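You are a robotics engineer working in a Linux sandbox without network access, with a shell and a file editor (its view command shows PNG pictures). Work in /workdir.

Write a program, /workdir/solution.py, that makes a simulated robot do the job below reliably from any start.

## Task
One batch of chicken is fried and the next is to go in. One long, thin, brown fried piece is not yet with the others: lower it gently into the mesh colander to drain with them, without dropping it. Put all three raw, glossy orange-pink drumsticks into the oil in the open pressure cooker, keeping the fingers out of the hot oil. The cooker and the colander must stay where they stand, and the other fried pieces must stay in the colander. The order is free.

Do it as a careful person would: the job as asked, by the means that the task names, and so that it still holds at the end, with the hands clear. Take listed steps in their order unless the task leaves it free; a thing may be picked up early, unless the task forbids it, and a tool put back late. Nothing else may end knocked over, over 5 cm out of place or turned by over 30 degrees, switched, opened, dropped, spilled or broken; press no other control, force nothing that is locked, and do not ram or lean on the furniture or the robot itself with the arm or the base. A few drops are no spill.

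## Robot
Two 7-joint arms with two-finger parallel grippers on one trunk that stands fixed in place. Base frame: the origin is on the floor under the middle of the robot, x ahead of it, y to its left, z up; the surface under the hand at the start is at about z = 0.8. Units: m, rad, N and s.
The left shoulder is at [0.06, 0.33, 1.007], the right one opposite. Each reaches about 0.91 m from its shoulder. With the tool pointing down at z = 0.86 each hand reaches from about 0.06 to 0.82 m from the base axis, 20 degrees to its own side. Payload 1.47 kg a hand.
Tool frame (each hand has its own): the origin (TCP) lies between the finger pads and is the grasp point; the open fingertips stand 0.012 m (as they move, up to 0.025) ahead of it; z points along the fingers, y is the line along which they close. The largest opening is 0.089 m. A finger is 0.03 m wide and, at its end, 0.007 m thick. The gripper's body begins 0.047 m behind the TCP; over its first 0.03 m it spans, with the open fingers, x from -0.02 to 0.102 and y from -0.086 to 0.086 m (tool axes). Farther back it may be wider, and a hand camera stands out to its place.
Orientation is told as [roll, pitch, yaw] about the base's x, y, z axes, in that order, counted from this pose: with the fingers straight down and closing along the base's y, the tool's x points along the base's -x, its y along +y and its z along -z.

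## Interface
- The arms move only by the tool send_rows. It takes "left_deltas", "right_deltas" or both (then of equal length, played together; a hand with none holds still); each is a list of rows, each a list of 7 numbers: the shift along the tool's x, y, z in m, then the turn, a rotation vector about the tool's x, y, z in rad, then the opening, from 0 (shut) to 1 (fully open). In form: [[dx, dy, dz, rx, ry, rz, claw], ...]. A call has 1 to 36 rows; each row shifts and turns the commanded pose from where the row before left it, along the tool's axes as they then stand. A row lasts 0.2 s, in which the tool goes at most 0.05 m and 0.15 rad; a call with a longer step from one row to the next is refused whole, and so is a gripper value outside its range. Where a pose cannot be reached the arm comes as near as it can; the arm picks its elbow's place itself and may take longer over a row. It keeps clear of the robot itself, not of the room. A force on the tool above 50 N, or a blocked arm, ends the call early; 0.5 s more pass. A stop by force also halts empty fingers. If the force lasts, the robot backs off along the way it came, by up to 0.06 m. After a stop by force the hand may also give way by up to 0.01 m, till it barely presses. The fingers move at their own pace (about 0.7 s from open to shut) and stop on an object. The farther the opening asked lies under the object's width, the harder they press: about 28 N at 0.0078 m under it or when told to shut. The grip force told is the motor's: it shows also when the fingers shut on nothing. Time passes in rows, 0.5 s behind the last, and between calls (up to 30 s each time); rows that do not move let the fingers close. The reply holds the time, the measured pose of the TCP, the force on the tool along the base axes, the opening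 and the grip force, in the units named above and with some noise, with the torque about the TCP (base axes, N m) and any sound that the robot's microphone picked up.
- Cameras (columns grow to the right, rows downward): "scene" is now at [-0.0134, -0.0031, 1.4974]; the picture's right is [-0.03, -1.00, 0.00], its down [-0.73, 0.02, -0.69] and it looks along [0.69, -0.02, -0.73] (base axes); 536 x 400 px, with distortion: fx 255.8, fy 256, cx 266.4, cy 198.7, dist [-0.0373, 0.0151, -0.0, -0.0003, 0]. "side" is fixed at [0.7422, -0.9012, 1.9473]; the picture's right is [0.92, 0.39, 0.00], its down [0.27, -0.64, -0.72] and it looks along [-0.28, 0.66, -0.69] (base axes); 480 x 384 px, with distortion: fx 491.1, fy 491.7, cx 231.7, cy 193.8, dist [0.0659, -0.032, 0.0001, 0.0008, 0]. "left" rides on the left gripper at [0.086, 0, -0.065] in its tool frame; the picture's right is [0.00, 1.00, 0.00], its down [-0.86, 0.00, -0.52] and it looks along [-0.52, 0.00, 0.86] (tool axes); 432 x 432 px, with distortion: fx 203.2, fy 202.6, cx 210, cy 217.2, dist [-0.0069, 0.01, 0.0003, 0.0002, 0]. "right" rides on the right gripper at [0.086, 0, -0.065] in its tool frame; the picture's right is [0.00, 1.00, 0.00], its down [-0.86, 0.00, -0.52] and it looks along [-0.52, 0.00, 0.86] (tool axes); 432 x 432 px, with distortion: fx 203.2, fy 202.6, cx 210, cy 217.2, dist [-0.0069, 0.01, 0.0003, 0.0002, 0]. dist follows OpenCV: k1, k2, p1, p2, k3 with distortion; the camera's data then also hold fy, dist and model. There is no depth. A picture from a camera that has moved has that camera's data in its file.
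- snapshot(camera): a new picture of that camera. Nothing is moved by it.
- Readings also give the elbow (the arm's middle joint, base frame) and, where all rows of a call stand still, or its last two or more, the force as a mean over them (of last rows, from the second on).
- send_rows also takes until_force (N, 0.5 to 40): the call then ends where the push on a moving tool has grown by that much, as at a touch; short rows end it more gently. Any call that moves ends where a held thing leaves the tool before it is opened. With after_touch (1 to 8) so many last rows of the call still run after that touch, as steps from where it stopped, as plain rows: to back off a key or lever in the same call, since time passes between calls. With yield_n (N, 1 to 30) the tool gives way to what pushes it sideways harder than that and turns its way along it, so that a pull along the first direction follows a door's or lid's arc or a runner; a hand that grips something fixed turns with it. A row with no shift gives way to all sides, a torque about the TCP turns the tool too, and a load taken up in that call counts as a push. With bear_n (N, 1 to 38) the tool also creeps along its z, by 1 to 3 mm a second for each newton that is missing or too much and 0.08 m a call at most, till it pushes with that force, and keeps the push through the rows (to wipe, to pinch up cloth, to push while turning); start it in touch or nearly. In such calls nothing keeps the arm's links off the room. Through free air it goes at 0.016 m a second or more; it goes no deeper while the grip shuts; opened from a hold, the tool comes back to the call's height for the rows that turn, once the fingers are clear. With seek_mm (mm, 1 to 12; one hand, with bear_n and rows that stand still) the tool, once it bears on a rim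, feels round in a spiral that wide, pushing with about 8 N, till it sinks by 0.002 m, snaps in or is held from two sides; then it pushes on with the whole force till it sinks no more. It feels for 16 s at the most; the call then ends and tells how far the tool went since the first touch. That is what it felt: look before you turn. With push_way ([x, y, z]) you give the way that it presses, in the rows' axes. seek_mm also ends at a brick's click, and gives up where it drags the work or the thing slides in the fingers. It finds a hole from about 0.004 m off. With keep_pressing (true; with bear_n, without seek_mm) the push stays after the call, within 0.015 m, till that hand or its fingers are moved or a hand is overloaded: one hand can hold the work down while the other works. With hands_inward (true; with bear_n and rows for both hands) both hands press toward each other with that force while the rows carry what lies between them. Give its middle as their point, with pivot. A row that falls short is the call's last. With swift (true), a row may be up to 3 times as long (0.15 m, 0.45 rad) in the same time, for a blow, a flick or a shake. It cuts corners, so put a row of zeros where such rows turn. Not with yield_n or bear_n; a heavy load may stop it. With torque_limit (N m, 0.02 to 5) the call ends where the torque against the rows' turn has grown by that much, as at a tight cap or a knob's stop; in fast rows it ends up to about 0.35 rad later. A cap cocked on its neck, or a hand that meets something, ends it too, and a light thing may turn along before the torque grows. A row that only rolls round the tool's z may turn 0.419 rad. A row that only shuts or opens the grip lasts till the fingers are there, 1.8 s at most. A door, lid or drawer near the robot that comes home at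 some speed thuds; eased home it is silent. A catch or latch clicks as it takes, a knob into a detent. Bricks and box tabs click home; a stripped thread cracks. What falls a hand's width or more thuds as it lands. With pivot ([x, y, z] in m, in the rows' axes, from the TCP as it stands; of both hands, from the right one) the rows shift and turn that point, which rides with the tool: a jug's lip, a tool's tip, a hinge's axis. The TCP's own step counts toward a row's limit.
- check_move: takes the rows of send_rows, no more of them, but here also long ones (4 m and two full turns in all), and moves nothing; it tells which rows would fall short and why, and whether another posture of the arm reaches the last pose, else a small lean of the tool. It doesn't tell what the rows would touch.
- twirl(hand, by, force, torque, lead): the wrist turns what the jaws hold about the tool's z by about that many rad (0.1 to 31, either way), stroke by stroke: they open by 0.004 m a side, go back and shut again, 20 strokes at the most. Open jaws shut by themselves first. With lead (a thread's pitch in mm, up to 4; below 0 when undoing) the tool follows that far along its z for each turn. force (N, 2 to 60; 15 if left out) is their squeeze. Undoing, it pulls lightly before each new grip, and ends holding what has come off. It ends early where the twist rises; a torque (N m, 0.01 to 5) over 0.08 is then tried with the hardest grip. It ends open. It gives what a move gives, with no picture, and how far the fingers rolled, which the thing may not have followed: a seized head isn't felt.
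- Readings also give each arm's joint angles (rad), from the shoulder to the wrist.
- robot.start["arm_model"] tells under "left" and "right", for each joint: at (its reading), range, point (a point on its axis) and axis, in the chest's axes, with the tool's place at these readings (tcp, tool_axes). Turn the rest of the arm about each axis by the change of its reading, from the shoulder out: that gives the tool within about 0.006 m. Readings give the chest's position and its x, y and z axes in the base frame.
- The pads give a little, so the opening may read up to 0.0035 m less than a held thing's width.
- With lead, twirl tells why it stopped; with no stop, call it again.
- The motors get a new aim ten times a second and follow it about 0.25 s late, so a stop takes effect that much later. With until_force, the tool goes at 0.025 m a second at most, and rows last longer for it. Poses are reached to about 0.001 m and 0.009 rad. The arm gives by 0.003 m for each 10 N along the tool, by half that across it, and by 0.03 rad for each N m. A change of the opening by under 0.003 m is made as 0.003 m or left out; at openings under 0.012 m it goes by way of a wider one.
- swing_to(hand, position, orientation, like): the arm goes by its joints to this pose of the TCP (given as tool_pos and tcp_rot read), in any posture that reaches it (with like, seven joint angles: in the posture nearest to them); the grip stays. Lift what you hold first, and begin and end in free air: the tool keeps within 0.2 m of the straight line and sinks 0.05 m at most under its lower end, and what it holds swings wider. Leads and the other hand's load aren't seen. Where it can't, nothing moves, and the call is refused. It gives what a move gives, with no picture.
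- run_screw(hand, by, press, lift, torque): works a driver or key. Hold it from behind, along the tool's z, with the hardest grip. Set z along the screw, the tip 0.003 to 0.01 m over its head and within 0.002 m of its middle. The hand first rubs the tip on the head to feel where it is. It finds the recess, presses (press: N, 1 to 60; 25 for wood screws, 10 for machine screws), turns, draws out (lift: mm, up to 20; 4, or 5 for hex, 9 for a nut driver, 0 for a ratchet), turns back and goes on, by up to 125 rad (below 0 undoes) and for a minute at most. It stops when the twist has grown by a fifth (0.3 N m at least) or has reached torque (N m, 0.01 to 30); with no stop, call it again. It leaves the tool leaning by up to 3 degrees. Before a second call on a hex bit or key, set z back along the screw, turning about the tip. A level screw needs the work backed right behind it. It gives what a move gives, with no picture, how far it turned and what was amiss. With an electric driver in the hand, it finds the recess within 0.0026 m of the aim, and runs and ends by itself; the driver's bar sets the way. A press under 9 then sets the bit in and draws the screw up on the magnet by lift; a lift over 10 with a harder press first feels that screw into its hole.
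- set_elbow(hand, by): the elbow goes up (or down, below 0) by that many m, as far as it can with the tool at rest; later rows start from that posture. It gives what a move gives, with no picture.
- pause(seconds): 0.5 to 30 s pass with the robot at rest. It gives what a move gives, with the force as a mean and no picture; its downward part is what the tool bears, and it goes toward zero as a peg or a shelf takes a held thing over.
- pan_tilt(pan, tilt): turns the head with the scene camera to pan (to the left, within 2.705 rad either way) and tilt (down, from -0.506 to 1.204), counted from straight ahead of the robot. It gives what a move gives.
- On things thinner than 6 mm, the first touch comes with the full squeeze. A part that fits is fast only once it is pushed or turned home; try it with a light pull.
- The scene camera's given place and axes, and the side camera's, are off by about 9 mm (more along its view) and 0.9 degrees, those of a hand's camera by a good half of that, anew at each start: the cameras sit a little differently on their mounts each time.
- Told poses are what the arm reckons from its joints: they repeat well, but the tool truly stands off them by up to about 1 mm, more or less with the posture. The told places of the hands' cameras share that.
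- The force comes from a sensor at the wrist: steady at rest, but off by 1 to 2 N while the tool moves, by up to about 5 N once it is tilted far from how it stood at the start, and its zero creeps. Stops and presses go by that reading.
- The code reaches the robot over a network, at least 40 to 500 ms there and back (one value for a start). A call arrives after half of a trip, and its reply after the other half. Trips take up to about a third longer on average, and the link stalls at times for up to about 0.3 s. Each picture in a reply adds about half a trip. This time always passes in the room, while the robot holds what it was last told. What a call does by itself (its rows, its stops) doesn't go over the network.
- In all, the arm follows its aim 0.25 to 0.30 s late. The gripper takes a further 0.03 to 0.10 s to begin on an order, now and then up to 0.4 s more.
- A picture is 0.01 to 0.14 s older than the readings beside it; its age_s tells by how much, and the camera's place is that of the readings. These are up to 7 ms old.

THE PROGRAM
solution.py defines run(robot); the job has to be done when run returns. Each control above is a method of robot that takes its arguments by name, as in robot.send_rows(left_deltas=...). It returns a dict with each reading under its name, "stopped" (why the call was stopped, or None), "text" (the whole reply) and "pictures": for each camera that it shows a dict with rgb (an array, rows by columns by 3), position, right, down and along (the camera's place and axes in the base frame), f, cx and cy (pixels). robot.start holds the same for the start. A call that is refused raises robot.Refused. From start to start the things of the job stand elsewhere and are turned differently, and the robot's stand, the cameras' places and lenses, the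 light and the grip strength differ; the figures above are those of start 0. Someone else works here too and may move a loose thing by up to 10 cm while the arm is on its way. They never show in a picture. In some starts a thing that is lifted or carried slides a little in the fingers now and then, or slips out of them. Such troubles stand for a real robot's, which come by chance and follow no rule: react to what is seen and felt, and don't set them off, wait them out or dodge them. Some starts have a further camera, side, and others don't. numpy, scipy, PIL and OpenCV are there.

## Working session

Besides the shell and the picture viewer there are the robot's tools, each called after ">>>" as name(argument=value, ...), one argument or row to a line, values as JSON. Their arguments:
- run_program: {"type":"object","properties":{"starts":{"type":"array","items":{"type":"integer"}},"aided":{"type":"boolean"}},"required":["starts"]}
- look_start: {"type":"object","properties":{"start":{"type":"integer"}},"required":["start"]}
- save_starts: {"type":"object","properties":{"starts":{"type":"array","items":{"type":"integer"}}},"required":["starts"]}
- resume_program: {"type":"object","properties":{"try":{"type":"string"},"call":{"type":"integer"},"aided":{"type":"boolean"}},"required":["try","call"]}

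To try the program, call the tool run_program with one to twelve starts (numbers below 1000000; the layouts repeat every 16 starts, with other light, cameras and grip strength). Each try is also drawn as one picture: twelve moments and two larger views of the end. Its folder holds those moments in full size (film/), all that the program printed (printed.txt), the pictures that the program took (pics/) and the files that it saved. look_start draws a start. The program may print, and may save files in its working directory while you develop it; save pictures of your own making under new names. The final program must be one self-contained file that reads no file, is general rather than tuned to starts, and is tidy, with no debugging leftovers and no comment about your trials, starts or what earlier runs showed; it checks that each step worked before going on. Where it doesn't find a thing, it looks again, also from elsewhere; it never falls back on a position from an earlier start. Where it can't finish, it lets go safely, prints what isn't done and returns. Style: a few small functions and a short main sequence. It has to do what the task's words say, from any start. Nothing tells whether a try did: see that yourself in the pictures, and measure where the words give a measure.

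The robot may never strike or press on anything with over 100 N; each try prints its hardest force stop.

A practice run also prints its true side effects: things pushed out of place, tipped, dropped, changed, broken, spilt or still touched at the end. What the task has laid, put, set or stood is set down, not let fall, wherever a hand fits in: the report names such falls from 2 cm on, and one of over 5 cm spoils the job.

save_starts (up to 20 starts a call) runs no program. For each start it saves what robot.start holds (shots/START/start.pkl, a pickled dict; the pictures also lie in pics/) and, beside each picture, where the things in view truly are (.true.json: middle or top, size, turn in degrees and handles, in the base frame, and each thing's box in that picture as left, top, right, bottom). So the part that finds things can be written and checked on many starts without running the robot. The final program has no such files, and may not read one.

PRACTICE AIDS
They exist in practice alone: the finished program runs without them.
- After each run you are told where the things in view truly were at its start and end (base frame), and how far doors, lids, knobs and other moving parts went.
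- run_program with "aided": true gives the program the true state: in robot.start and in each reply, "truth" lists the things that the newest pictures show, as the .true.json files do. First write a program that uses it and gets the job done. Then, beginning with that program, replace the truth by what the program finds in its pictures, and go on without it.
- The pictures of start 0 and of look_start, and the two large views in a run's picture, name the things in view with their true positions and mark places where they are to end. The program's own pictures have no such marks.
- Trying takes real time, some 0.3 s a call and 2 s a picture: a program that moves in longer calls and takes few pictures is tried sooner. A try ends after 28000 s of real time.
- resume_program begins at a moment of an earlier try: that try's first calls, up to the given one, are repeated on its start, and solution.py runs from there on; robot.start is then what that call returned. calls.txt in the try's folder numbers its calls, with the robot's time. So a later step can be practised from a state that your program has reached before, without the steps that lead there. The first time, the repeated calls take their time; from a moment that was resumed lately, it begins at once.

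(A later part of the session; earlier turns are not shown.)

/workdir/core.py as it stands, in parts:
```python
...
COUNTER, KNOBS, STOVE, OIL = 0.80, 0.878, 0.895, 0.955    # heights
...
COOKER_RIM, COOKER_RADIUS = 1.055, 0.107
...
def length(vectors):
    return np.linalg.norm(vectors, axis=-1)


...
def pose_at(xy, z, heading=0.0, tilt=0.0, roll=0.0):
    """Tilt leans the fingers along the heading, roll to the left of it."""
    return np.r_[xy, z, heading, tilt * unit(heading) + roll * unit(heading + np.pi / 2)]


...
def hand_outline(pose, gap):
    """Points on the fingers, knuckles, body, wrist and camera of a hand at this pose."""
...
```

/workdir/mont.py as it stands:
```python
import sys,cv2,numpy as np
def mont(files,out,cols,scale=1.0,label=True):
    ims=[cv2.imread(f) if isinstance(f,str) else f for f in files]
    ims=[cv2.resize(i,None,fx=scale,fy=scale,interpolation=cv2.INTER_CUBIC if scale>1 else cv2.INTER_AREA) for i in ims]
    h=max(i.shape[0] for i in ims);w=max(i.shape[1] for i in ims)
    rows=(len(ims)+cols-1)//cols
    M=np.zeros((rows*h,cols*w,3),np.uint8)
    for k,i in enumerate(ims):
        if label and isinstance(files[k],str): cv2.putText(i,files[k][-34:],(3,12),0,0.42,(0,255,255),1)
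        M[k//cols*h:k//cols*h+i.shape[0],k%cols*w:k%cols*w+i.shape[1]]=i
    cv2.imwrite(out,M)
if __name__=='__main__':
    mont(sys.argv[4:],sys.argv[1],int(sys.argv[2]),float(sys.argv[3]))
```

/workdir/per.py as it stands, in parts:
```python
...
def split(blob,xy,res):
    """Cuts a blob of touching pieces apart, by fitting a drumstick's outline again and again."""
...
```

View /workdir/runs/028_start4004/film.png

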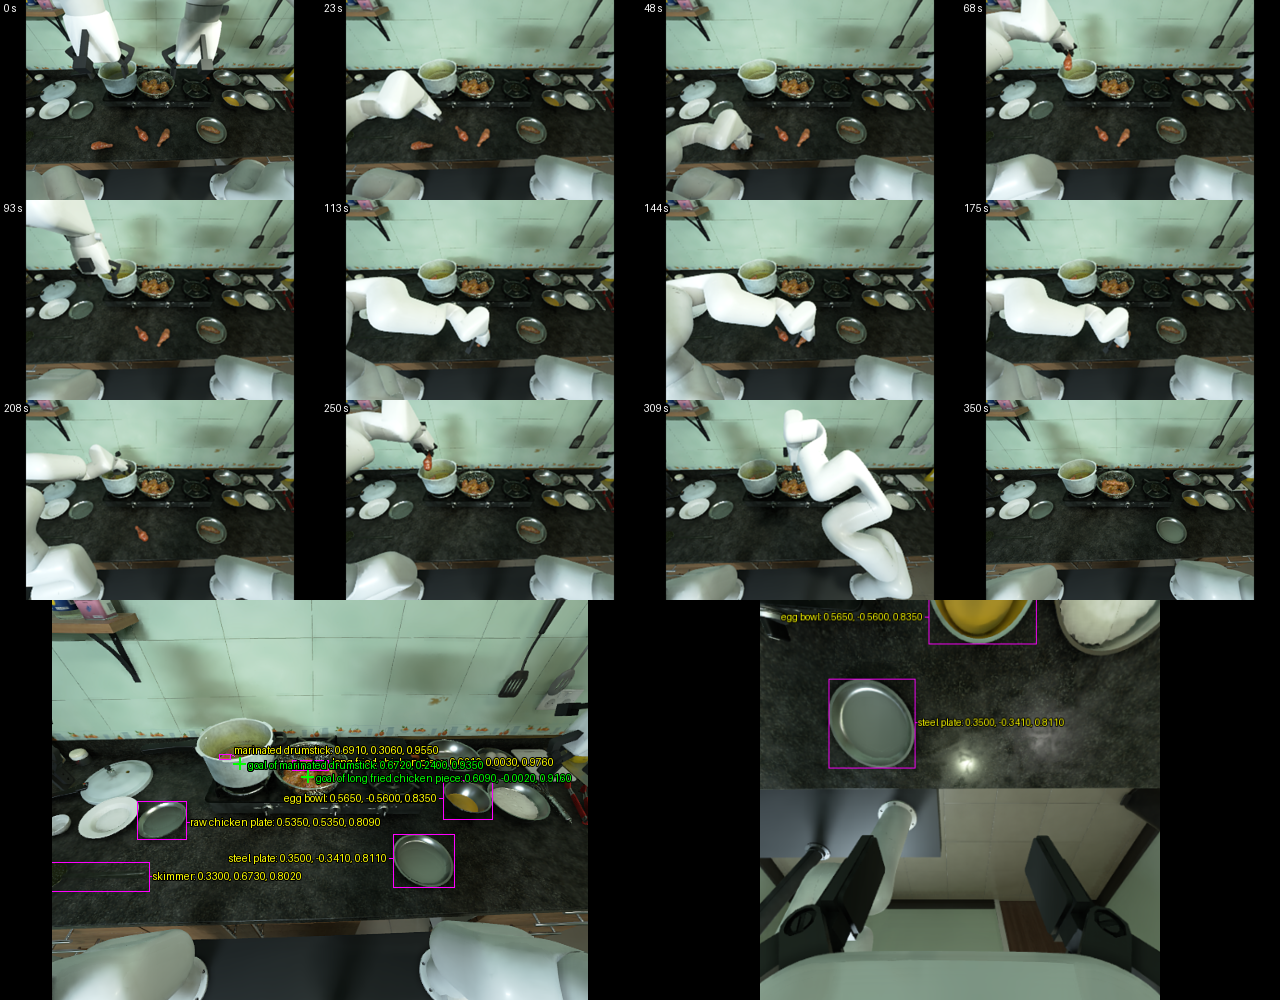

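```bash
cd /workdir; sed -n '1,400p' runs/028_start4004/log.txt | grep -A9 "cooker_slot" | sed -E 's/j7 [-0-9.]+//; s/stopped in row.*/STOP/' | cut -c1-170; grep -v -E "send_rows$|snapshot$" runs/028_start4004/calls.txt | head; ls runs/028_start4004/pics | grep png | tr '\n' ' '; cat rel_test.py | head -60
```

```text
[40 68s] cooker_slot -> [0.035 0.042 1.006 0.    0.55  0.357] 
[41 70s]   l 3  [0.706 0.284 1.154] [-0.4   0.54  3.04] gap 0.0213 16.0 F [-0.6 -0.6 -1.3]   
[42 78s]   l 30 uf [0.708 0.285 1.006] [-0.39  0.53  3.04] gap 0.0213 16.0 F [-0.3 -0.5 -0.7]   
[44 80s]   l 3  [0.707 0.286 1.037] [-0.39  0.53  3.04] gap 0.0395 0.1 F [-0.6 -0.2 -0.1]   
[45 82s]   l 4  [0.707 0.284 1.164] [-0.39  0.53  3.04] gap 0.0395 0.1 F [-0.3 -0.4 -0.1]   
[45 82s] into_cooker -> None 
[46 88s]   l 21  [0.612 0.241 1.196] [-0.    0.55  3.14] gap 0.0887 0.2 F [ 0.1 -0.6 -0.7]   
[47 88s]   truth long[ 0.351 -0.336  0.819]@-90 mari[0.341 0.094 0.822]@38 mari[0.695 0.298 0.955]@-2 mari[ 0.307 -0.046  0.82 ]@147
[47 88s] meat_in -> arr(266, 2) 
[47 88s] count_frying -> 1 
--
[104 197s] cooker_slot -> [ 0.035 -0.042  1.006  0.     0.55  -0.357] 
[105 199s]   l 3  [0.707 0.2   1.155] [ 0.4   0.54 -3.03] gap 0.0208 15.3 F [ 0.1 -1.1 -2.4]   
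[106 206s]   l 30 uf [0.708 0.202 1.007] [ 0.39  0.54 -3.04] gap 0.0208 15.5 F [ 0.2 -0.2 -1.5]   
[108 210s]   l 3  [0.709 0.202 1.037] [ 0.39  0.54 -3.04] gap 0.0387 0.0 F [ 0.6 -0.2 -0.8]   
[109 212s]   l 4  [0.709 0.202 1.165] [ 0.39  0.54 -3.04] gap 0.0387 0.1 F [ 0.5  0.  -0.5]   
[109 212s] into_cooker -> None 
[110 217s]   l 21  [0.612 0.241 1.195] [ 0.    0.55 -3.14] gap 0.0887 0.0 F [ 0.1 -0.2 -0.6]   
[111 217s]   truth long[ 0.351 -0.336  0.819]@-90 mari[0.341 0.094 0.822]@38 mari[0.691 0.306 0.955]@2 mari[0.701 0.197 0.955]@2
[111 217s] meat_in -> arr(465, 2) 
[111 217s] count_frying -> 2 
--
[132 250s] cooker_slot -> [0.014 0.008 0.999 0.15  0.536 0.133] 
[133 252s]   l 3  [0.687 0.25  1.155] [-0.06  0.55 -3.01] gap 0.0213 16.6 F [-0.5  0.2 -0.8]   
[134 260s]   l 32 uf [0.685 0.25  1.003] [-0.05  0.55 -3.01] gap 0.0213 15.6 F [-0.3 -0.1  0. ]  STOP
[136 263s]   l 3  [0.685 0.25  1.034] [-0.05  0.55 -3.01] gap 0.0395 0.2 F [-0.5  0.   0.5]   
[137 264s]   l 4  [0.684 0.25  1.163] [-0.05  0.55 -3.  ] gap 0.0395 0.0 F [-0.2 -0.2  0.1]   
[137 264s] into_cooker -> None 
[138 270s]   l 19  [0.611 0.241 1.197] [-0.    0.55  3.14] gap 0.0887 0.0 F [ 0.1 -0.4  0.2]   
[139 270s]   truth long[ 0.351 -0.336  0.819]@-90 mari[0.665 0.252 0.957]@5 mari[0.691 0.306 0.955]@2 mari[0.701 0.197 0.955]@2
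[139 270s] meat_in -> arr(780, 2) 
[139 270s] count_frying -> 3 
20 36.7 s check_move
21 37.0 s check_move
22 37.2 s check_move
25 41.5 s check_move
50 93.3 s check_move
51 93.5 s check_move
54 101.5 s check_move
71 129.5 s check_move
72 129.7 s check_move
75 137.5 s check_move
000_left.png 000_right.png 000_scene.png 000_side.png 002_right.png 005_right.png 007_right.png 011_left.png 014_left.png 016_left.png 019_left.png 021_left.png 024_left.png 029_left.png 050_left.png 059_left.png 061_left.png 067_left.png 088_left.png 093_left.png 104_left.png 108_left.png 129_left.png 137_left.png 140_left.png 143_left.png 161_left.png 169_left.png 173_right.png 176_right.png 194_right.png 204_right.png 206_right.png 208_right.png 210_right.png 212_right.png """Puts the three raw drumsticks into the cooker's oil and the stray fried piece into the colander.

The left hand handles the raw meat and the right hand the fried piece. A pose is
[x, y, z, heading, lean_x, lean_y]: the heading is the way the hand camera stands out, and
the lean is the angle by which the fingers point away from straight down, along x and y.
"""
from dataclasses import dataclass
from itertools import combinations, product

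import cv2
import numpy as np
from scipy.optimize import least_squares
from scipy.signal import fftconvolve
from scipy.spatial.transform import Rotation

COUNTER, KNOBS, STOVE, OIL = 0.80, 0.878, 0.895, 0.955    # heights
LYING = COUNTER + 0.02                      # height of the axis of a piece on the counter
LANE_X, CARRY_Z = 0.34, 0.95                # the free lane along the counter
COOKER_RIM, COOKER_RADIUS = 1.055, 0.107
COLANDER_RIM, COLANDER_RADIUS = 0.995, 0.12
FULL_GAP, SLACK = 0.0888, 0.026             # the widest opening, and the play round a piece
DIP_TILT = 0.55                             # meat on the cooker's floor, fingertips above the oil
DRUMSTICKS = 3
# Half widths along a piece, from its thick end to its thin end.
OUTLINE = {'raw': ([-0.062, -0.045, -0.02, 0.028, 0.062], [0.01, 0.021, 0.025, 0.011, 0.011]),
           'fried': ([-0.058, 0.0, 0.058], [0.011, 0.015, 0.011])}


class Mishap(Exception):
    """A step did not end as it should."""


@dataclass
class Piece:
    kind: str
    xy: np.ndarray
    heading: float

    def point(self, along):
        return self.xy + along * unit(self.heading)

    def covers(self, xy, margin=0.0):
        along, across = (xy - self.xy) @ unit(self.heading), (xy - self.xy) @ unit(self.heading + np.pi / 2)
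        places, widths = OUTLINE[self.kind]
        return (abs(along) < places[-1] + margin) & (abs(across) < np.interp(along, places, widths) + margin)


@dataclass(frozen=True)
class Hold:
    """A way to hold a piece."""
    along: float    # where, from its middle toward its thin end
    width: float
    force: float    # firm enough to carry it, too light to crush it
    depth: float    # height of the fingertips over the counter
    leans: tuple    # the tilts and rolls of the hand that may be used


UPRIGHT = ((0, 0),)
LEANING = UPRIGHT + ((0, 0.2), (0, -0.2), (0, 0.4), (0, -0.4), (0.3, 0), (-0.3, 0))
BY_BONE = Hold(along=0.039, width=0.022, force=21, depth=0.0015, leans=UPRIGHT)
```

```bash
cd /workdir; cat jolts.py; python jolts.py 014 017 028 | cut -c1-200 | tail -90; grep -n "" runs/028_start4004/calls.txt | sed -n '126,140p'
```

```text
import sys,re,glob,numpy as np
def P(l): return np.array([[*map(float,a.split()),float(b)] for a,b in re.findall(r'mari\[([^\]]*)\]@(-?\d+)',l)])
for r in sorted(sum((glob.glob('runs/'+a+'*') for a in sys.argv[1:]),[])):
    L=open(r+'/log.txt').read().split('\n');out=[]
    for i,l in enumerate(L):
        if 'cooker_slot' in l:
            a=P([x for x in L[:i] if 'truth' in x][-1]); b=P([x for x in L[i:] if 'truth' in x][0])
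            if len(a)!=3 or len(b)!=3: out.append('?'); continue
            dip=[x for x in L[i:i+6] if ' uf ' in x][-1]; z=dip.split('[')[2].split(']')[0].split()
            k=a[:,2].argmax(); inpot=[j for j in range(3) if j!=k and a[j,2]>0.94]
            out.append(f"z{z[2]}{'*' if 'stopped' in dip else ' '} lands {1000*(b[k,0]-float(z[0])):.0f},{1000*(b[k,1]-float(z[1])):.0f}@{b[k,3]:.0f} moved "+'/'.join(f'{1000*np.linalg.norm(a[j,:2]-b[j,:2]):.0f}' for j in inpot))
    print(r[5:],' | '.join(out))
014_start200 z1.002  lands -18,12@3 moved  | z1.004  lands -11,-9@9 moved 0 | z0.998  lands -26,3@8 moved 0/0
014_start201 z1.004  lands -11,12@0 moved  | z1.004  lands -14,-6@-2 moved 0 | z0.999  lands -28,4@10 moved 0/2
014_start202 z1.004  lands -15,14@2 moved  | z1.004  lands -16,-3@-3 moved 0 | z0.996  lands -26,5@-1 moved 0/0
014_start203 z1.004  lands -12,10@1 moved  | z1.005  lands -11,-2@-1 moved 0 | z1.004* lands -23,2@7 moved 1/0
014_start204 z1.031* lands 5,8@-28 moved  | z1.009* lands -10,0@-19 moved 0 | z1.004* lands -20,10@-20 moved 0/0
014_start205 z1.004  lands -16,11@-3 moved  | z1.006  lands 9,5@4 moved 1 | z1.003  lands -26,-1@7 moved 2/0
014_start206 z1.004  lands -15,11@0 moved  | z1.055* lands -324,29@110 moved 0 | z1.004  lands -5,-20@-4 moved 0 | z1.004* lands -25,3@-3 moved 0/1
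014_start207 z1.004  lands -16,21@-4 moved  | z1.004  lands -18,-9@2 moved 0 | z1.005* lands -23,0@1 moved 0/1
017_start1000 z1.004  lands -15,12@5 moved  | z1.004  lands -10,-6@2 moved 0 | z0.997  lands -28,3@8 moved 0/1
017_start1002 z1.004  lands -15,16@0 moved  | z1.005  lands -13,-4@-2 moved 0 | z0.998  lands -26,1@6 moved 0/0
017_start1005 z1.004  lands -16,10@0 moved  | z1.005  lands -15,-3@-3 moved 0 | z1.004* lands -17,2@-2 moved 0/1
017_start1006 z1.005  lands -11,9@1 moved  | z1.004  lands -11,-4@-2 moved 1 | z1.005* lands -22,2@0 moved 1/0
017_start208 z1.004  lands -14,9@-2 moved  | z1.006  lands -7,-8@2 moved 0 | z0.998  lands -25,5@-2 moved 0/1
017_start209 z1.004  lands -19,17@0 moved  | z1.004  lands -9,-5@9 moved 0 | z1.002  lands -19,-3@19 moved 0/0
017_start210 z1.003  lands -14,12@1 moved  | z1.005  lands -8,-3@-1 moved 0 | z1.004* lands -18,3@-3 moved 2/0
017_start211 z1.005  lands -17,17@-16 moved  | z1.004  lands 1,-4@-1 moved 0 | z1.004* lands -19,-3@-7 moved 0/0
017_start212 z1.003  lands -16,13@-1 moved  | z1.005  lands -16,-5@6 moved 0 | z1.004* lands -41,22@24 moved 21/22
017_start213 z1.004  lands -15,11@2 moved  | z1.005  lands -14,-6@6 moved 0 | z1.003* lands -24,-4@17 moved 2/0
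017_start214 z1.004  lands -15,11@-1 moved  | z1.004  lands -17,-1@-2 moved 0 | z1.005* lands -25,0@6 moved 2/1
017_start215 z1.004  lands -12,12@-1 moved  | z1.005  lands -17,-1@-4 moved 0 | z0.999  lands -21,0@11 moved 1/0
028_start4000 z1.006  lands -9,14@-1 moved  | z1.004  lands -14,-5@-9 moved 0 | z1.002* lands -22,-1@0 moved 1/0
028_start4001 z1.006  lands -18,17@4 moved  | z1.006  lands -13,-5@4 moved 0 | z0.998  lands -14,-3@-3 moved 0/0
028_start4002 z1.008  lands -8,13@-1 moved  | z1.008  lands -11,-10@-6 moved 0
028_start4003 z1.006  lands -12,23@-6 moved  | z1.008  lands -8,-11@8 moved 0 | z0.998  lands -6,-6@3 moved 0/0
028_start4004 z1.006  lands -13,13@-2 moved  | z1.007  lands -7,-5@2 moved 9 | z1.003* lands -20,2@5 moved 0/0
028_start4005 z1.008  lands -13,22@-3 moved  | z1.005  lands -8,-10@3 moved 0 | z0.998  lands -21,0@11 moved 0/1
028_start4006 z1.007  lands -10,14@-5 moved  | z1.005  lands -16,-4@-11 moved 1 | z0.999  lands -7,8@5 moved 0/0
028_start4007 z1.006  lands -14,23@-10 moved  | z1.007  lands -6,-10@3 moved 0 | z1.003* lands -20,2@-5 moved 0/0
126:126 238.6 s send_rows
127:127 240.2 s send_rows
128:128 241.3 s send_rows
129:129 243.1 s send_rows
130:130 244.9 s send_rows
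131:131 250.0 s send_rows
132:132 250.2 s snapshot
133:133 252.0 s send_rows
134:134 259.5 s send_rows
135:135 261.5 s send_rows
136:136 262.9 s send_rows
137:137 264.4 s send_rows
138:138 270.2 s send_rows
139:139 270.4 s snapshot
140:140 275.4 s send_rows
```

```bash
cd /workdir; sed -n '104,111p' runs/028_start4004/calls.txt; cat > solution.py <<'E'
def run(robot):
    print(robot.start['text'][:900])
    o = robot.snapshot(camera='left')
    for t in o['truth']:
        if t['name'].startswith(('mari', 'press', 'cook')): print(t)
E
```

```text
104 197.6 s snapshot
105 199.3 s send_rows
106 206.4 s send_rows
107 208.4 s send_rows
108 209.7 s send_rows
109 211.5 s send_rows
110 217.3 s send_rows
111 217.6 s snapshot
```

>>> resume_program(
  try="028_start4004",
  call=107,
  aided=true,
)

```text
start 4004: the program ran to its end; ended at 209 s after 1 calls; force stops 0; side effects: something was spilt; marinated drumstick was let fall 2 cm into its place; picture: runs/029_start4004/film.png
truly, at the start (base frame, m): long fried chicken piece middle [0.351, -0.336, 0.819], turned -90.0 degrees; colander top [0.609, -0.002, 0.916], turned -90.0 degrees; marinated drumstick middle [0.341, 0.094, 0.822], turned 38.0 degrees; cooker top [0.672, 0.24, 0.935], turned -83.0 degrees; marinated drumstick middle [0.271, 0.309, 0.82], turned -87.0 degrees; marinated drumstick middle [0.307, -0.046, 0.82], turned 147.0 degrees; fried drumstick middle [0.565, -0.012, 0.936], turned -90.0 degrees
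truly, at the end (base frame, m): long fried chicken piece middle [0.351, -0.336, 0.819], turned -90.0 degrees; marinated drumstick middle [0.341, 0.094, 0.822], turned 38.0 degrees; cooker top [0.672, 0.24, 0.935], turned -83.0 degrees; marinated drumstick middle [0.691, 0.306, 0.955], turned 2.0 degrees; marinated drumstick middle [0.701, 0.197, 0.955], turned 2.0 degrees; pressure cooker middle [0.664, 0.303, 0.993], turned -83.0 degrees; pan support middle [0.65, 0.239, 0.912], turned -87.0 degrees; small fried chicken piece middle [0.642, 0.073, 0.944], turned -89.0 degrees; fried thigh middle [0.594, 0.055, 0.943], turned -90.0 degrees; small fried chicken piece middle [0.665, 0.027, 0.935], turned -90.0 degrees; fried drumstick middle [0.631, -0.003, 0.938], turned -90.0 degrees; mesh colander middle [0.609, -0.002, 0.945], turned -90.0 degrees; left burner knob middle [0.525, 0.15, 0.858], turned to -0.0 degrees (shut 0.0, open 170.0); pan support middle [0.785, -0.03, 0.912], turned -88.0 degrees; fried drumstick middle [0.565, -0.012, 0.936], turned -90.0 degrees; fried thigh middle [0.615, -0.061, 0.938], turned -90.0 degrees
truly, parts that move: right burner knob turns from 0 (shut) to 170 (open) degrees: -0 at the start, -0 to -0 on the way, -0 at the end; middle burner knob turns from 0 (shut) to 170 (open) degrees: -0 at the start, -0 to -0 on the way, -0 at the end; left burner knob turns from 0 (shut) to 170 (open) degrees: -0 at the start, -0 to -0 on the way, -0 at the end; left pan cupboard door turns from 0 (shut) to 108 (open) degrees: 0 at the start, 0 to 0 on the way, 0 at the end
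time_s: 208.4
left_tool_pos: [0.7085, 0.2015, 1.0064]
left_tcp_rot: [0.395, 0.537, -3.035]
left_force: [0.4, -0.3, -0.6]
left_mean force: [0.47, -0.29, -0.61]
left_ft_torque: [0.01, -0.02, 0.01]
left_finger_gap: 0.0387
left_gripper_force: 0.1
left_joint angles: [-0.185, 0.283, 0.372, 1.841, 0.363, 0.459, -0.14]
left_elbow: [0.19, 0.3349, 1.2749]
right_tool_pos: [0.3395, -0.5203, 1.1799]
right_tcp_rot: [-0.002, 0.002, -3.138]
right_force: [0.3, 0.3, 0.2]
right_mean force: [0.32, 0.28, 0.06]
right_ft_torque: [-0.05, 0.04, 0.0]
right_finger_gap: 0.0887
right_gripper_force: 0.1
right_joint angles: [-0.346, -0.405, -0.18, 1.812, -0.068, 1.728, -0.524]
right_elbow: [-0.007, -0.316, 1.2969]
left joints allow a turn about the tool's z of: [3.84, -3.316]
chest position: [0.0002, -0.0, 1.007]
chest axes: [[1.0, 0.0, 0.0], [0.0, 1.0, 0.0], [0.0, 0.0, 1.0]]
head pan, tilt: [-0.052, 0.84]
{'name': 'marinated drumstick', 'centre': [0.341, 0.094, 0.822], 'size': [0.124, 0.049, 0.044], 'yaw': 38.0, 'tilt': 0, 'foot_top_z': [0.8, 0.844]}
{'name': 'cooker', 'top': [0.672, 0.24, 0.935], 'size': [0.161, 0.161], 'yaw': -83.0}
{'name': 'marinated drumstick', 'centre': [0.691, 0.306, 0.955], 'size': [0.121, 0.046, 0.039], 'yaw': 2.0, 'tilt': 0, 'foot_top_z': [0.935, 0.974]}
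{'name': 'marinated drumstick', 'centre': [0.701, 0.197, 0.955], 'size': [0.124, 0.048, 0.04], 'yaw': 2.0, 'tilt': 0, 'foot_top_z': [0.935, 0.975]}
{'name': 'pressure cooker', 'centre': [0.664, 0.303, 0.993], 'size': [0.463, 0.251, 0.125], 'yaw': -83.0, 'tilt': 0, 'foot_top_z': [0.93, 1.055], 'handles': [[0.646, 0.453, 1.04]]}
```

```bash
cd /workdir; grep -n "count_frying\|mari\[0.6" runs/028_start4001/log.txt | cut -c1-170 | head -20; grep -n "count_frying\|mari\[0.6" runs/028_start4003/log.txt | cut -c1-170 | head -30
```

```text
49:[47 87s]   truth long[ 0.351 -0.264  0.819]@-90 mari[0.69  0.348 0.957]@4 mari[0.412 0.106 0.82 ]@-130 mari[ 0.357 -0.051  0.82 ]@157
51:[47 87s] count_frying -> 1 
53:[49 92s]   truth long[ 0.351 -0.264  0.819]@-90 mari[0.69  0.348 0.957]@4 mari[0.412 0.106 0.82 ]@-130 mari[ 0.357 -0.051  0.82 ]@157
57:[53 99s]   truth long[ 0.351 -0.264  0.819]@-90 mari[0.69  0.348 0.957]@4 mari[0.412 0.106 0.82 ]@-130 mari[ 0.357 -0.051  0.82 ]@157
66:[59 113s]   truth long[ 0.351 -0.264  0.819]@-90 mari[0.69  0.348 0.957]@4 mari[0.412 0.106 0.82 ]@-130 mari[ 0.357 -0.051  0.82 ]@157
70:[63 121s]   truth long[ 0.351 -0.264  0.819]@-90 mari[0.69  0.348 0.957]@4 mari[0.412 0.106 0.82 ]@-130 mari[ 0.357 -0.051  0.82 ]@157
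81:[80 153s]   truth long[ 0.351 -0.264  0.819]@-90 mari[0.69  0.348 0.957]@4 mari[0.412 0.106 0.82 ]@-130 mari[0.579 0.297 1.17 ]@-3
91:[87 173s]   truth long[ 0.351 -0.264  0.819]@-90 mari[0.69  0.348 0.957]@4 mari[0.412 0.106 0.82 ]@-130 mari[0.695 0.242 0.955]@4
93:[87 173s] count_frying -> 2 
95:[89 178s]   truth long[ 0.351 -0.264  0.819]@-90 mari[0.69  0.348 0.957]@4 mari[0.412 0.106 0.82 ]@-130 mari[0.695 0.242 0.955]@4
99:[92 183s]   truth long[ 0.351 -0.264  0.819]@-90 mari[0.69  0.348 0.957]@4 mari[0.412 0.106 0.82 ]@-130 mari[0.695 0.242 0.955]@4
112:[110 216s]   truth long[ 0.351 -0.264  0.819]@-90 mari[0.69  0.348 0.957]@4 mari[0.391 0.387 0.815]@142 mari[0.695 0.242 0.955]@4
116:[113 222s]   truth long[ 0.351 -0.264  0.819]@-90 mari[0.69  0.348 0.957]@4 mari[0.391 0.387 0.815]@142 mari[0.695 0.242 0.955]@4
127:[129 249s]   truth long[ 0.351 -0.264  0.819]@-90 mari[0.69  0.348 0.957]@4 mari[0.391 0.386 0.815]@144 mari[0.695 0.242 0.955]@4
131:[132 255s]   truth long[ 0.351 -0.264  0.819]@-90 mari[0.69  0.348 0.957]@4 mari[0.391 0.386 0.815]@144 mari[0.695 0.242 0.955]@4
141:[147 282s]   truth long[ 0.351 -0.264  0.819]@-90 mari[0.69  0.348 0.957]@4 mari[0.586 0.286 1.169]@-2 mari[0.695 0.242 0.955]@4
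151:[154 302s]   truth long[ 0.351 -0.264  0.819]@-90 mari[0.69  0.348 0.957]@4 mari[0.674 0.285 0.95 ]@-3 mari[0.695 0.242 0.955]@4
153:[154 302s] count_frying -> 3 
155:[157 311s]   truth long[ 0.351 -0.264  0.819]@-90 mari[0.69  0.348 0.957]@4 mari[0.674 0.285 0.95 ]@-3 mari[0.695 0.242 0.955]@4
159:[160 314s]   truth long[ 0.351 -0.264  0.819]@-90 mari[0.69  0.348 0.957]@4 mari[0.674 0.285 0.95 ]@-3 mari[0.695 0.242 0.955]@4
51:[48 86s] count_frying -> 1 
79:[77 137s] count_frying -> 2 
170:[173 297s]   truth long[ 0.351 -0.158  0.819]@-90 mari[0.683 0.191 0.952]@3 mari[0.704 0.136 0.955]@8 mari[0.701 0.255 0.955]@-6
172:[173 297s] count_frying -> 3 
174:[176 304s]   truth long[ 0.351 -0.158  0.819]@-90 mari[0.683 0.191 0.952]@3 mari[0.704 0.136 0.955]@8 mari[0.701 0.255 0.955]@-6
178:[179 308s]   truth long[ 0.351 -0.158  0.819]@-90 mari[0.683 0.191 0.952]@3 mari[0.704 0.136 0.955]@8 mari[0.701 0.255 0.955]@-6
188:[195 328s]   truth long[ 0.614 -0.052  1.093]@112 mari[0.683 0.191 0.952]@3 mari[0.704 0.136 0.955]@8 mari[0.701 0.255 0.955]@-6
197:[204 346s]   truth long[ 0.621 -0.051  0.976]@109 mari[0.683 0.191 0.952]@3 mari[0.704 0.136 0.955]@8 mari[0.701 0.255 0.955]@-6
200:[206 349s]   truth long[ 0.621 -0.051  0.976]@109 mari[0.683 0.191 0.952]@3 mari[0.704 0.136 0.955]@8 mari[0.701 0.255 0.955]@-6
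203:[208 352s]   truth long[ 0.621 -0.051  0.976]@109 mari[0.683 0.191 0.952]@3 mari[0.704 0.136 0.955]@8 mari[0.701 0.255 0.955]@-6
206:[210 357s]   truth long[ 0.621 -0.051  0.976]@109 mari[0.683 0.191 0.952]@3 mari[0.704 0.136 0.955]@8 mari[0.701 0.255 0.955]@-6
209:[212 361s]   truth long[ 0.621 -0.051  0.976]@109 mari[0.683 0.191 0.952]@3 mari[0.704 0.136 0.955]@8 mari[0.701 0.255 0.955]@-6
```

```bash
cd /workdir; cat > solution.py <<'E'
def show(robot):
    o = robot.snapshot(camera='left')
    print(o['time_s'], [(t['centre'], t['yaw'], t['tilt'], t['foot_top_z']) for t in o['truth'] if t['name'].startswith(('mari', 'press')) and t['centre'][0] > 0.5])
def run(robot):
    s = robot.start
    print([(t['centre'], t['yaw'], t['tilt'], t['foot_top_z']) for t in s.get('truth', []) if t['name'].startswith(('mari', 'press'))])
    o = robot.send_rows(left_deltas=[[0, 0, 0, 0, 0, 0, (s['left_finger_gap'] + 0.018) / 0.0888]])
    print([l for l in o['text'].split('\n') if not l.startswith(('left', 'right', 'chest', 'head'))])
    show(robot)
E
```

```text
(no output)
```

>>> resume_program(
  try="028_start4004",
  call=106,
  aided=true,
)

```text
start 4004: the program crashed; ended at 209 s after 2 calls; force stops 0; side effects: something was spilt; marinated drumstick was let fall 2 cm into its place; picture: runs/030_start4004/film.png
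truly, at the start (base frame, m): long fried chicken piece middle [0.351, -0.336, 0.819], turned -90.0 degrees; colander top [0.609, -0.002, 0.916], turned -90.0 degrees; marinated drumstick middle [0.341, 0.094, 0.822], turned 38.0 degrees; cooker top [0.672, 0.24, 0.935], turned -83.0 degrees; marinated drumstick middle [0.271, 0.309, 0.82], turned -87.0 degrees; marinated drumstick middle [0.307, -0.046, 0.82], turned 147.0 degrees; fried drumstick middle [0.565, -0.012, 0.936], turned -90.0 degrees
truly, at the end (base frame, m): long fried chicken piece middle [0.351, -0.336, 0.819], turned -90.0 degrees; marinated drumstick middle [0.341, 0.094, 0.822], turned 38.0 degrees; cooker top [0.672, 0.24, 0.935], turned -83.0 degrees; marinated drumstick middle [0.691, 0.306, 0.955], turned 2.0 degrees; marinated drumstick middle [0.701, 0.197, 0.955], turned 2.0 degrees; pressure cooker middle [0.664, 0.303, 0.993], turned -83.0 degrees; pan support middle [0.65, 0.239, 0.912], turned -87.0 degrees; small fried chicken piece middle [0.642, 0.073, 0.944], turned -89.0 degrees; fried thigh middle [0.594, 0.055, 0.943], turned -90.0 degrees; small fried chicken piece middle [0.665, 0.027, 0.935], turned -90.0 degrees; fried drumstick middle [0.631, -0.003, 0.938], turned -90.0 degrees; mesh colander middle [0.609, -0.002, 0.945], turned -90.0 degrees; left burner knob middle [0.525, 0.15, 0.858], turned to -0.0 degrees (shut 0.0, open 170.0); pan support middle [0.785, -0.03, 0.912], turned -88.0 degrees; fried drumstick middle [0.565, -0.012, 0.936], turned -90.0 degrees; fried thigh middle [0.615, -0.061, 0.938], turned -90.0 degrees
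truly, parts that move: right burner knob turns from 0 (shut) to 170 (open) degrees: -0 at the start, -0 to -0 on the way, -0 at the end; middle burner knob turns from 0 (shut) to 170 (open) degrees: -0 at the start, -0 to -0 on the way, -0 at the end; left burner knob turns from 0 (shut) to 170 (open) degrees: -0 at the start, -0 to -0 on the way, -0 at the end; left pan cupboard door turns from 0 (shut) to 108 (open) degrees: 0 at the start, 0 to 0 on the way, 0 at the end
[([0.341, 0.094, 0.822], 38.0, 0, [0.8, 0.844]), ([0.695, 0.298, 0.955], -2.0, 0, [0.935, 0.974]), ([0.678, 0.204, 0.979], 3.0, 38, [0.923, 1.035]), ([0.664, 0.303, 0.993], -83.0, 0, [0.93, 1.055])]
['time_s: 208.3']
Traceback (most recent call last):
  File "solution.py", line 9, in run
    show(robot)
    ~~~~^^^^^^^
  File "solution.py", line 3, in show
    print(o['time_s'], [(t['centre'], t['yaw'], t['tilt'], t['foot_top_z']) for t in o['truth'] if t['name'].startswith(('mari', 'press')) and t['centre'][0] > 0.5])
          ~^^^^^^^^^^
KeyError: 'time_s'
```

```bash
cd /workdir; ls -la runs/030_start4004/film runs/030_start4004; cat runs/030_start4004/calls.txt | tail -4; ls runs/024_start215 runs/023_start212; cat runs/023_start212/printed.txt | head -20 | cut -c1-300
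```

```text
runs/030_start4004:
total 1420
drwxr-xr-x  4 agent agent    4096 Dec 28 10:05 .
drwxr-xr-x 89 agent agent    4096 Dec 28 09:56 ..
-rw-r--r--  1 agent agent    2206 Jan  1  1970 calls.txt
drwxr-xr-x  2 agent agent    4096 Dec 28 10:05 film
-rw-r--r--  1 agent agent 1422091 Jan  1  1970 film.png
drwxr-xr-x  2 agent agent    4096 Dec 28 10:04 pics
-rw-r--r--  1 agent agent     783 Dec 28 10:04 printed.txt
-rw-r--r--  1 agent agent     610 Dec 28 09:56 solution.py

runs/030_start4004/film:
total 2996
drwxr-xr-x 2 agent agent   4096 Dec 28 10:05 .
drwxr-xr-x 4 agent agent   4096 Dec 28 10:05 ..
-rw-r--r-- 1 agent agent 295066 Jan  1  1970 00_0s.png
-rw-r--r-- 1 agent agent 252923 Jan  1  1970 01_15s.png
-rw-r--r-- 1 agent agent 247431 Jan  1  1970 02_36s.png
-rw-r--r-- 1 agent agent 249191 Jan  1  1970 03_48s.png
-rw-r--r-- 1 agent agent 252101 Jan  1  1970 04_68s.png
-rw-r--r-- 1 agent agent 251116 Jan  1  1970 05_88s.png
-rw-r--r-- 1 agent agent 240526 Jan  1  1970 06_107s.png
-rw-r--r-- 1 agent agent 235226 Jan  1  1970 07_120s.png
-rw-r--r-- 1 agent agent 242337 Jan  1  1970 08_144s.png
-rw-r--r-- 1 agent agent 235267 Jan  1  1970 09_165s.png
-rw-r--r-- 1 agent agent 250633 Jan  1  1970 10_197s.png
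-rw-r--r-- 1 agent agent 279559 Jan  1  1970 11_209s.png
105 199.3 s send_rows
106 206.4 s send_rows
107 208.3 s send_rows
108 208.6 s snapshot
runs/023_start212:
calls.txt
film
film.png
pics
printed.txt
solution.py

runs/024_start215:
bench.txt
calls.txt
film
film.png
pics
printed.txt
solution.py
time_s: 173.8
left_tool_pos: [0.689, 0.2369, 1.0041]
left_tcp_rot: [0.004, 0.553, 3.142]
left_force: [-0.1, 0.5, -0.7]
left_mean force: [-0.22, 0.55, -0.56]
left_ft_torque: [-0.06, -0.06, -0.04]
left_finger_gap: 0.0385
left_gripper_force: 0.0
left_joint angles: [-0.433, 0.244, 0.634, 1.894, -0.438, 0.534, 0.466]
left_elbow: [0.1749, 0.349, 1.2811]
right_tool_pos: [0.3402, -0.5198, 1.1813]
right_tcp_rot: [0.005, -0.003, -3.139]
right_force: [0.2, -0.1, -0.1]
right_mean force: [0.18, -0.02, 0.09]
right_ft_torque: [-0.01, 0.03, 0.0]
right_finger_gap: 0.0888
right_gripper_force: 0.1
right_joint angles: [0.124, -0.468, -0.482, 1.799, -0.22, 1.761, -0.356]
right_elbow: [-0.027, -0.3648, 1.2891]
left joints allow a turn about the tool's z of: [3.84, -2.793]
```

```bash
cd /workdir; cat > solution.py <<'E'
def show(o):
    print(o.get('time_s'), o.get('left_finger_gap'), [(t['centre'], t['yaw'], t['tilt']) for t in o.get('truth', []) if t['name'].startswith(('mari', 'press')) and t['centre'][0] > 0.5])
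def run(robot):
    s = robot.start
    show(s)
    show(robot.send_rows(left_deltas=[[0, 0, 0.00002, 0, 0, 0, (s['left_finger_gap'] + 0.018) / 0.0888]]))
    for _ in range(3):
        show(robot.check_move(left_deltas=[[0, 0, 0, 0, 0, 0, 0.5]]))
    show(robot.pause(seconds=0.5))
E
```

```text
(no output)
```

>>> resume_program(
  try="028_start4004",
  call=106,
  aided=true,
)

```text
start 4004: the program ran to its end; ended at 210 s after 5 calls; force stops 0; side effects: something was spilt; marinated drumstick was let fall 2 cm into its place; picture: runs/031_start4004/film.png
truly, at the start (base frame, m): long fried chicken piece middle [0.351, -0.336, 0.819], turned -90.0 degrees; colander top [0.609, -0.002, 0.916], turned -90.0 degrees; marinated drumstick middle [0.341, 0.094, 0.822], turned 38.0 degrees; cooker top [0.672, 0.24, 0.935], turned -83.0 degrees; marinated drumstick middle [0.271, 0.309, 0.82], turned -87.0 degrees; marinated drumstick middle [0.307, -0.046, 0.82], turned 147.0 degrees; fried drumstick middle [0.565, -0.012, 0.936], turned -90.0 degrees
truly, at the end (base frame, m): long fried chicken piece middle [0.351, -0.336, 0.819], turned -90.0 degrees; marinated drumstick middle [0.341, 0.094, 0.822], turned 38.0 degrees; cooker top [0.672, 0.24, 0.935], turned -83.0 degrees; marinated drumstick middle [0.691, 0.306, 0.955], turned 2.0 degrees; marinated drumstick middle [0.701, 0.197, 0.955], turned 2.0 degrees; pressure cooker middle [0.664, 0.303, 0.993], turned -83.0 degrees; pan support middle [0.65, 0.239, 0.912], turned -87.0 degrees; small fried chicken piece middle [0.642, 0.073, 0.944], turned -89.0 degrees; fried thigh middle [0.594, 0.055, 0.943], turned -90.0 degrees; small fried chicken piece middle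 [0.665, 0.027, 0.935], turned -90.0 degrees; fried drumstick middle [0.631, -0.003, 0.938], turned -90.0 degrees; mesh colander middle [0.609, -0.002, 0.945], turned -90.0 degrees; left burner knob middle [0.525, 0.15, 0.858], turned to -0.0 degrees (shut 0.0, open 170.0); pan support middle [0.785, -0.03, 0.912], turned -88.0 degrees; fried drumstick middle [0.565, -0.012, 0.936], turned -90.0 degrees; fried thigh middle [0.615, -0.061, 0.938], turned -90.0 degrees
truly, parts that move: left burner knob turns from 0 (shut) to 170 (open) degrees: -0 at the start, -0 to -0 on the way, -0 at the end
206.4 0.0208 [([0.695, 0.298, 0.955], -2.0, 0), ([0.678, 0.204, 0.979], 3.0, 38), ([0.664, 0.303, 0.993], -83.0, 0)]
208.3 0.0387 [([0.691, 0.306, 0.955], 2.0, 0), ([0.701, 0.197, 0.955], 2.0, 0), ([0.664, 0.303, 0.993], -83.0, 0)]
None None [([0.691, 0.306, 0.955], 2.0, 0), ([0.701, 0.197, 0.955], 2.0, 0), ([0.664, 0.303, 0.993], -83.0, 0)]
None None [([0.691, 0.306, 0.955], 2.0, 0), ([0.701, 0.197, 0.955], 2.0, 0), ([0.664, 0.303, 0.993], -83.0, 0)]
None None [([0.691, 0.306, 0.955], 2.0, 0), ([0.701, 0.197, 0.955], 2.0, 0), ([0.664, 0.303, 0.993], -83.0, 0)]
210.2 0.0387 [([0.691, 0.306, 0.955], 2.0, 0), ([0.701, 0.197, 0.955], 2.0, 0), ([0.664, 0.303, 0.993], -83.0, 0)]
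```

```bash
cd /workdir; sed -i 's/\[0, 0, 0.00002, 0, 0, 0,/[0, 0, 0.0006, 0, 0, 0,/' solution.py
```

```text
(no output)
```

>>> resume_program(
  try="028_start4004",
  call=106,
  aided=true,
)

```text
start 4004: the program ran to its end; ended at 210 s after 5 calls; force stops 0; side effects: marinated drumstick was let fall 2 cm into its place; picture: runs/032_start4004/film.png
truly, at the start (base frame, m): long fried chicken piece middle [0.351, -0.336, 0.819], turned -90.0 degrees; colander top [0.609, -0.002, 0.916], turned -90.0 degrees; marinated drumstick middle [0.341, 0.094, 0.822], turned 38.0 degrees; cooker top [0.672, 0.24, 0.935], turned -83.0 degrees; marinated drumstick middle [0.271, 0.309, 0.82], turned -87.0 degrees; marinated drumstick middle [0.307, -0.046, 0.82], turned 147.0 degrees; fried drumstick middle [0.565, -0.012, 0.936], turned -90.0 degrees
truly, at the end (base frame, m): long fried chicken piece middle [0.351, -0.336, 0.819], turned -90.0 degrees; marinated drumstick middle [0.341, 0.094, 0.822], turned 38.0 degrees; cooker top [0.672, 0.24, 0.935], turned -83.0 degrees; marinated drumstick middle [0.695, 0.298, 0.955], turned -2.0 degrees; marinated drumstick middle [0.701, 0.197, 0.955], turned 3.0 degrees; pressure cooker middle [0.664, 0.303, 0.993], turned -83.0 degrees; pan support middle [0.65, 0.239, 0.912], turned -87.0 degrees; small fried chicken piece middle [0.642, 0.073, 0.944], turned -89.0 degrees; fried thigh middle [0.594, 0.055, 0.943], turned -90.0 degrees; small fried chicken piece middle [0.665, 0.027, 0.935], turned -90.0 degrees; fried drumstick middle [0.631, -0.003, 0.938], turned -90.0 degrees; mesh colander middle [0.609, -0.002, 0.945], turned -90.0 degrees; left burner knob middle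 [0.525, 0.15, 0.858], turned to -0.0 degrees (shut 0.0, open 170.0); pan support middle [0.785, -0.03, 0.912], turned -88.0 degrees; fried drumstick middle [0.565, -0.012, 0.936], turned -90.0 degrees; fried thigh middle [0.615, -0.061, 0.938], turned -90.0 degrees
truly, parts that move: left burner knob turns from 0 (shut) to 170 (open) degrees: -0 at the start, -0 to -0 on the way, -0 at the end
206.4 0.0208 [([0.695, 0.298, 0.955], -2.0, 0), ([0.678, 0.204, 0.979], 3.0, 38), ([0.664, 0.303, 0.993], -83.0, 0)]
208.3 0.0387 [([0.695, 0.298, 0.955], -2.0, 0), ([0.701, 0.197, 0.955], 3.0, 0), ([0.664, 0.303, 0.993], -83.0, 0)]
None None [([0.695, 0.298, 0.955], -2.0, 0), ([0.701, 0.197, 0.955], 3.0, 0), ([0.664, 0.303, 0.993], -83.0, 0)]
None None [([0.695, 0.298, 0.955], -2.0, 0), ([0.701, 0.197, 0.955], 3.0, 0), ([0.664, 0.303, 0.993], -83.0, 0)]
None None [([0.695, 0.298, 0.955], -2.0, 0), ([0.701, 0.197, 0.955], 3.0, 0), ([0.664, 0.303, 0.993], -83.0, 0)]
210.2 0.0387 [([0.695, 0.298, 0.955], -2.0, 0), ([0.701, 0.197, 0.955], 3.0, 0), ([0.664, 0.303, 0.993], -83.0, 0)]
```

```bash
cd /workdir; cat > t15.py <<'E'
from core import *
for tilt in (0.55,0.45):
  print('tilt',tilt)
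  for aside in (0,0.024,0.03,0.036,0.042,0.048):
    for k in (6,7,8.5,10):
        row=''
        for ahead in (0.0,0.005,0.01,0.015,0.02,0.025,0.03,0.035,0.04):
            pose = pose_at((ahead,aside), 0, 0, tilt, k*aside)
            pose[2] = OIL + 0.016 - hand_outline(pose, 0.04)[:, 2].min()
            p=hand_outline(pose,0.04)
            row+=' %5.1f'%(1000*(COOKER_RADIUS-length(p[p[:,2]<COOKER_RIM+0.008,:2]).max()))
        print(aside,k,'z%.3f'%pose[2],row)
        if aside==0: break
E
python t15.py; python mont.py v/a.png 3 1.0 runs/028_start4004/pics/059_left.png runs/028_start4004/pics/137_left.png runs/028_start4004/pics/169_left.png
```

```text
tilt 0.55
0 6 z0.998    2.6   7.5  12.4  17.2  22.1  26.6  30.3  32.5  30.4
0.024 6 z1.001   -1.0   3.8   8.5  13.2  17.5  19.0  18.7  17.3  15.7
0.024 7 z1.002   -0.5   4.3   9.1  13.8  18.5  19.9  20.0  18.6  17.0
0.024 8.5 z1.003    0.2   5.1   9.9  14.7  19.4  21.4  22.1  20.7  19.1
0.024 10 z1.004   -1.2   3.7   8.6  13.6  18.5  23.0  23.7  22.8  21.2
0.03 6 z1.002   -2.0   2.7   7.4  12.0  13.6  14.5  14.9  13.6  12.1
0.03 7 z1.003   -1.3   3.4   8.2  12.9  14.8  15.7  16.4  15.3  13.8
0.03 8.5 z1.004   -0.4   4.5   9.3  14.0  16.7  17.7  18.5  18.0  16.4
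0.03 10 z1.005   -0.4   4.5   9.4  14.3  18.7  19.8  20.6  21.1  19.4
0.036 6 z1.003   -3.1   1.6   6.2   8.0   9.2  10.1  10.7   9.9   8.4
0.036 7 z1.004   -2.2   2.6   7.3   9.5  10.7  11.7  12.4  12.0  10.6
0.036 8.5 z1.005   -0.8   3.9   8.7  11.9  13.2  14.2  15.0  15.4  15.0
0.036 10 z1.006    0.4   5.3  10.3  14.4  15.8  16.9  17.7  18.2  15.0
0.042 6 z1.004   -4.2   0.4   2.4   3.7   4.9   5.8   6.4   6.2   4.9
0.042 7 z1.005   -3.0   1.7   4.2   5.6   6.8   7.7   8.4   8.9   9.1
0.042 8.5 z1.006    1.1   5.3   7.0   8.5   9.8  10.8  11.6  12.1  10.5
0.042 10 z1.007    1.3   6.3  10.0  11.6  13.0  14.1  14.9  13.7  10.6
0.048 6 z1.004   -5.4  -3.4  -1.8  -0.5   0.6   1.5   2.2   2.6   2.8
0.048 7 z1.005   -3.1  -1.3   0.3   1.7   2.9   3.8   4.5   5.0   5.2
0.048 8.5 z1.006    0.1   2.1   3.8   5.3   6.5   7.5   8.3   8.8   5.9
0.048 10 z1.007   -4.2   0.7   5.6   9.0  10.3  11.5  11.7   8.9   6.0
tilt 0.45
0 6 z0.998   13.6  18.4  23.3  28.2  32.8  34.6  32.8  30.7  28.4
0.024 6 z1.001    9.4  13.9  16.0  17.8  18.9  18.7  17.3  15.7  13.9
0.024 7 z1.002   10.0  14.7  17.5  18.8  19.9  20.0  18.7  17.0  15.2
0.024 8.5 z1.003   10.7  15.5  18.9  20.3  21.4  22.0  20.7  19.0  17.2
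0.024 10 z1.003   10.8  15.7  20.4  21.9  23.0  23.9  22.8  21.1  19.2
0.03 6 z1.002    8.2  10.7  12.2  13.5  14.5  14.9  13.6  12.1  10.3
0.03 7 z1.003    8.9  11.9  13.4  14.7  15.8  16.5  15.3  13.7  12.0
0.03 8.5 z1.004   10.0  13.8  15.4  16.7  17.8  18.7  17.9  16.4  14.6
0.03 10 z1.005   11.0  15.7  17.4  18.8  20.0  20.9  21.5  21.8  19.7
0.036 6 z1.003    4.8   6.5   7.9   9.1  10.1  10.9   9.8   8.4   6.7
0.036 7 z1.004    6.2   8.0   9.5  10.8  11.8  12.6  12.0  10.5   8.8
0.036 8.5 z1.005    8.6  10.4  12.0  13.3  14.4  15.2  15.8  16.1  15.3
0.036 10 z1.006   11.0  12.9  14.6  16.0  17.2  18.1  18.7  18.5  15.3
0.042 6 z1.004    0.6   2.3   3.7   4.9   5.9   6.6   6.2   4.8   3.2
0.042 7 z1.004    2.5   4.2   5.6   6.9   7.9   8.7   9.2   9.5   8.9
0.042 8.5 z1.006    5.3   7.1   8.7  10.0  11.1  12.0  12.5  12.9  10.7
0.042 10 z1.007    8.4  10.2  11.9  13.3  14.5  15.4  16.1  13.7  10.7
0.048 6 z1.004   -3.4  -1.8  -0.4   0.8   1.7   2.4   2.9   3.2   2.7
0.048 7 z1.005   -1.2   0.4   1.9   3.1   4.1   4.9   5.4   5.7   5.5
0.048 8.5 z1.006    2.2   4.0   5.5   6.9   8.0   8.8   9.4   8.8   5.9
0.048 10 z1.007    5.9   7.8   9.4  10.8  12.0  12.9  11.6   8.9   6.0
```

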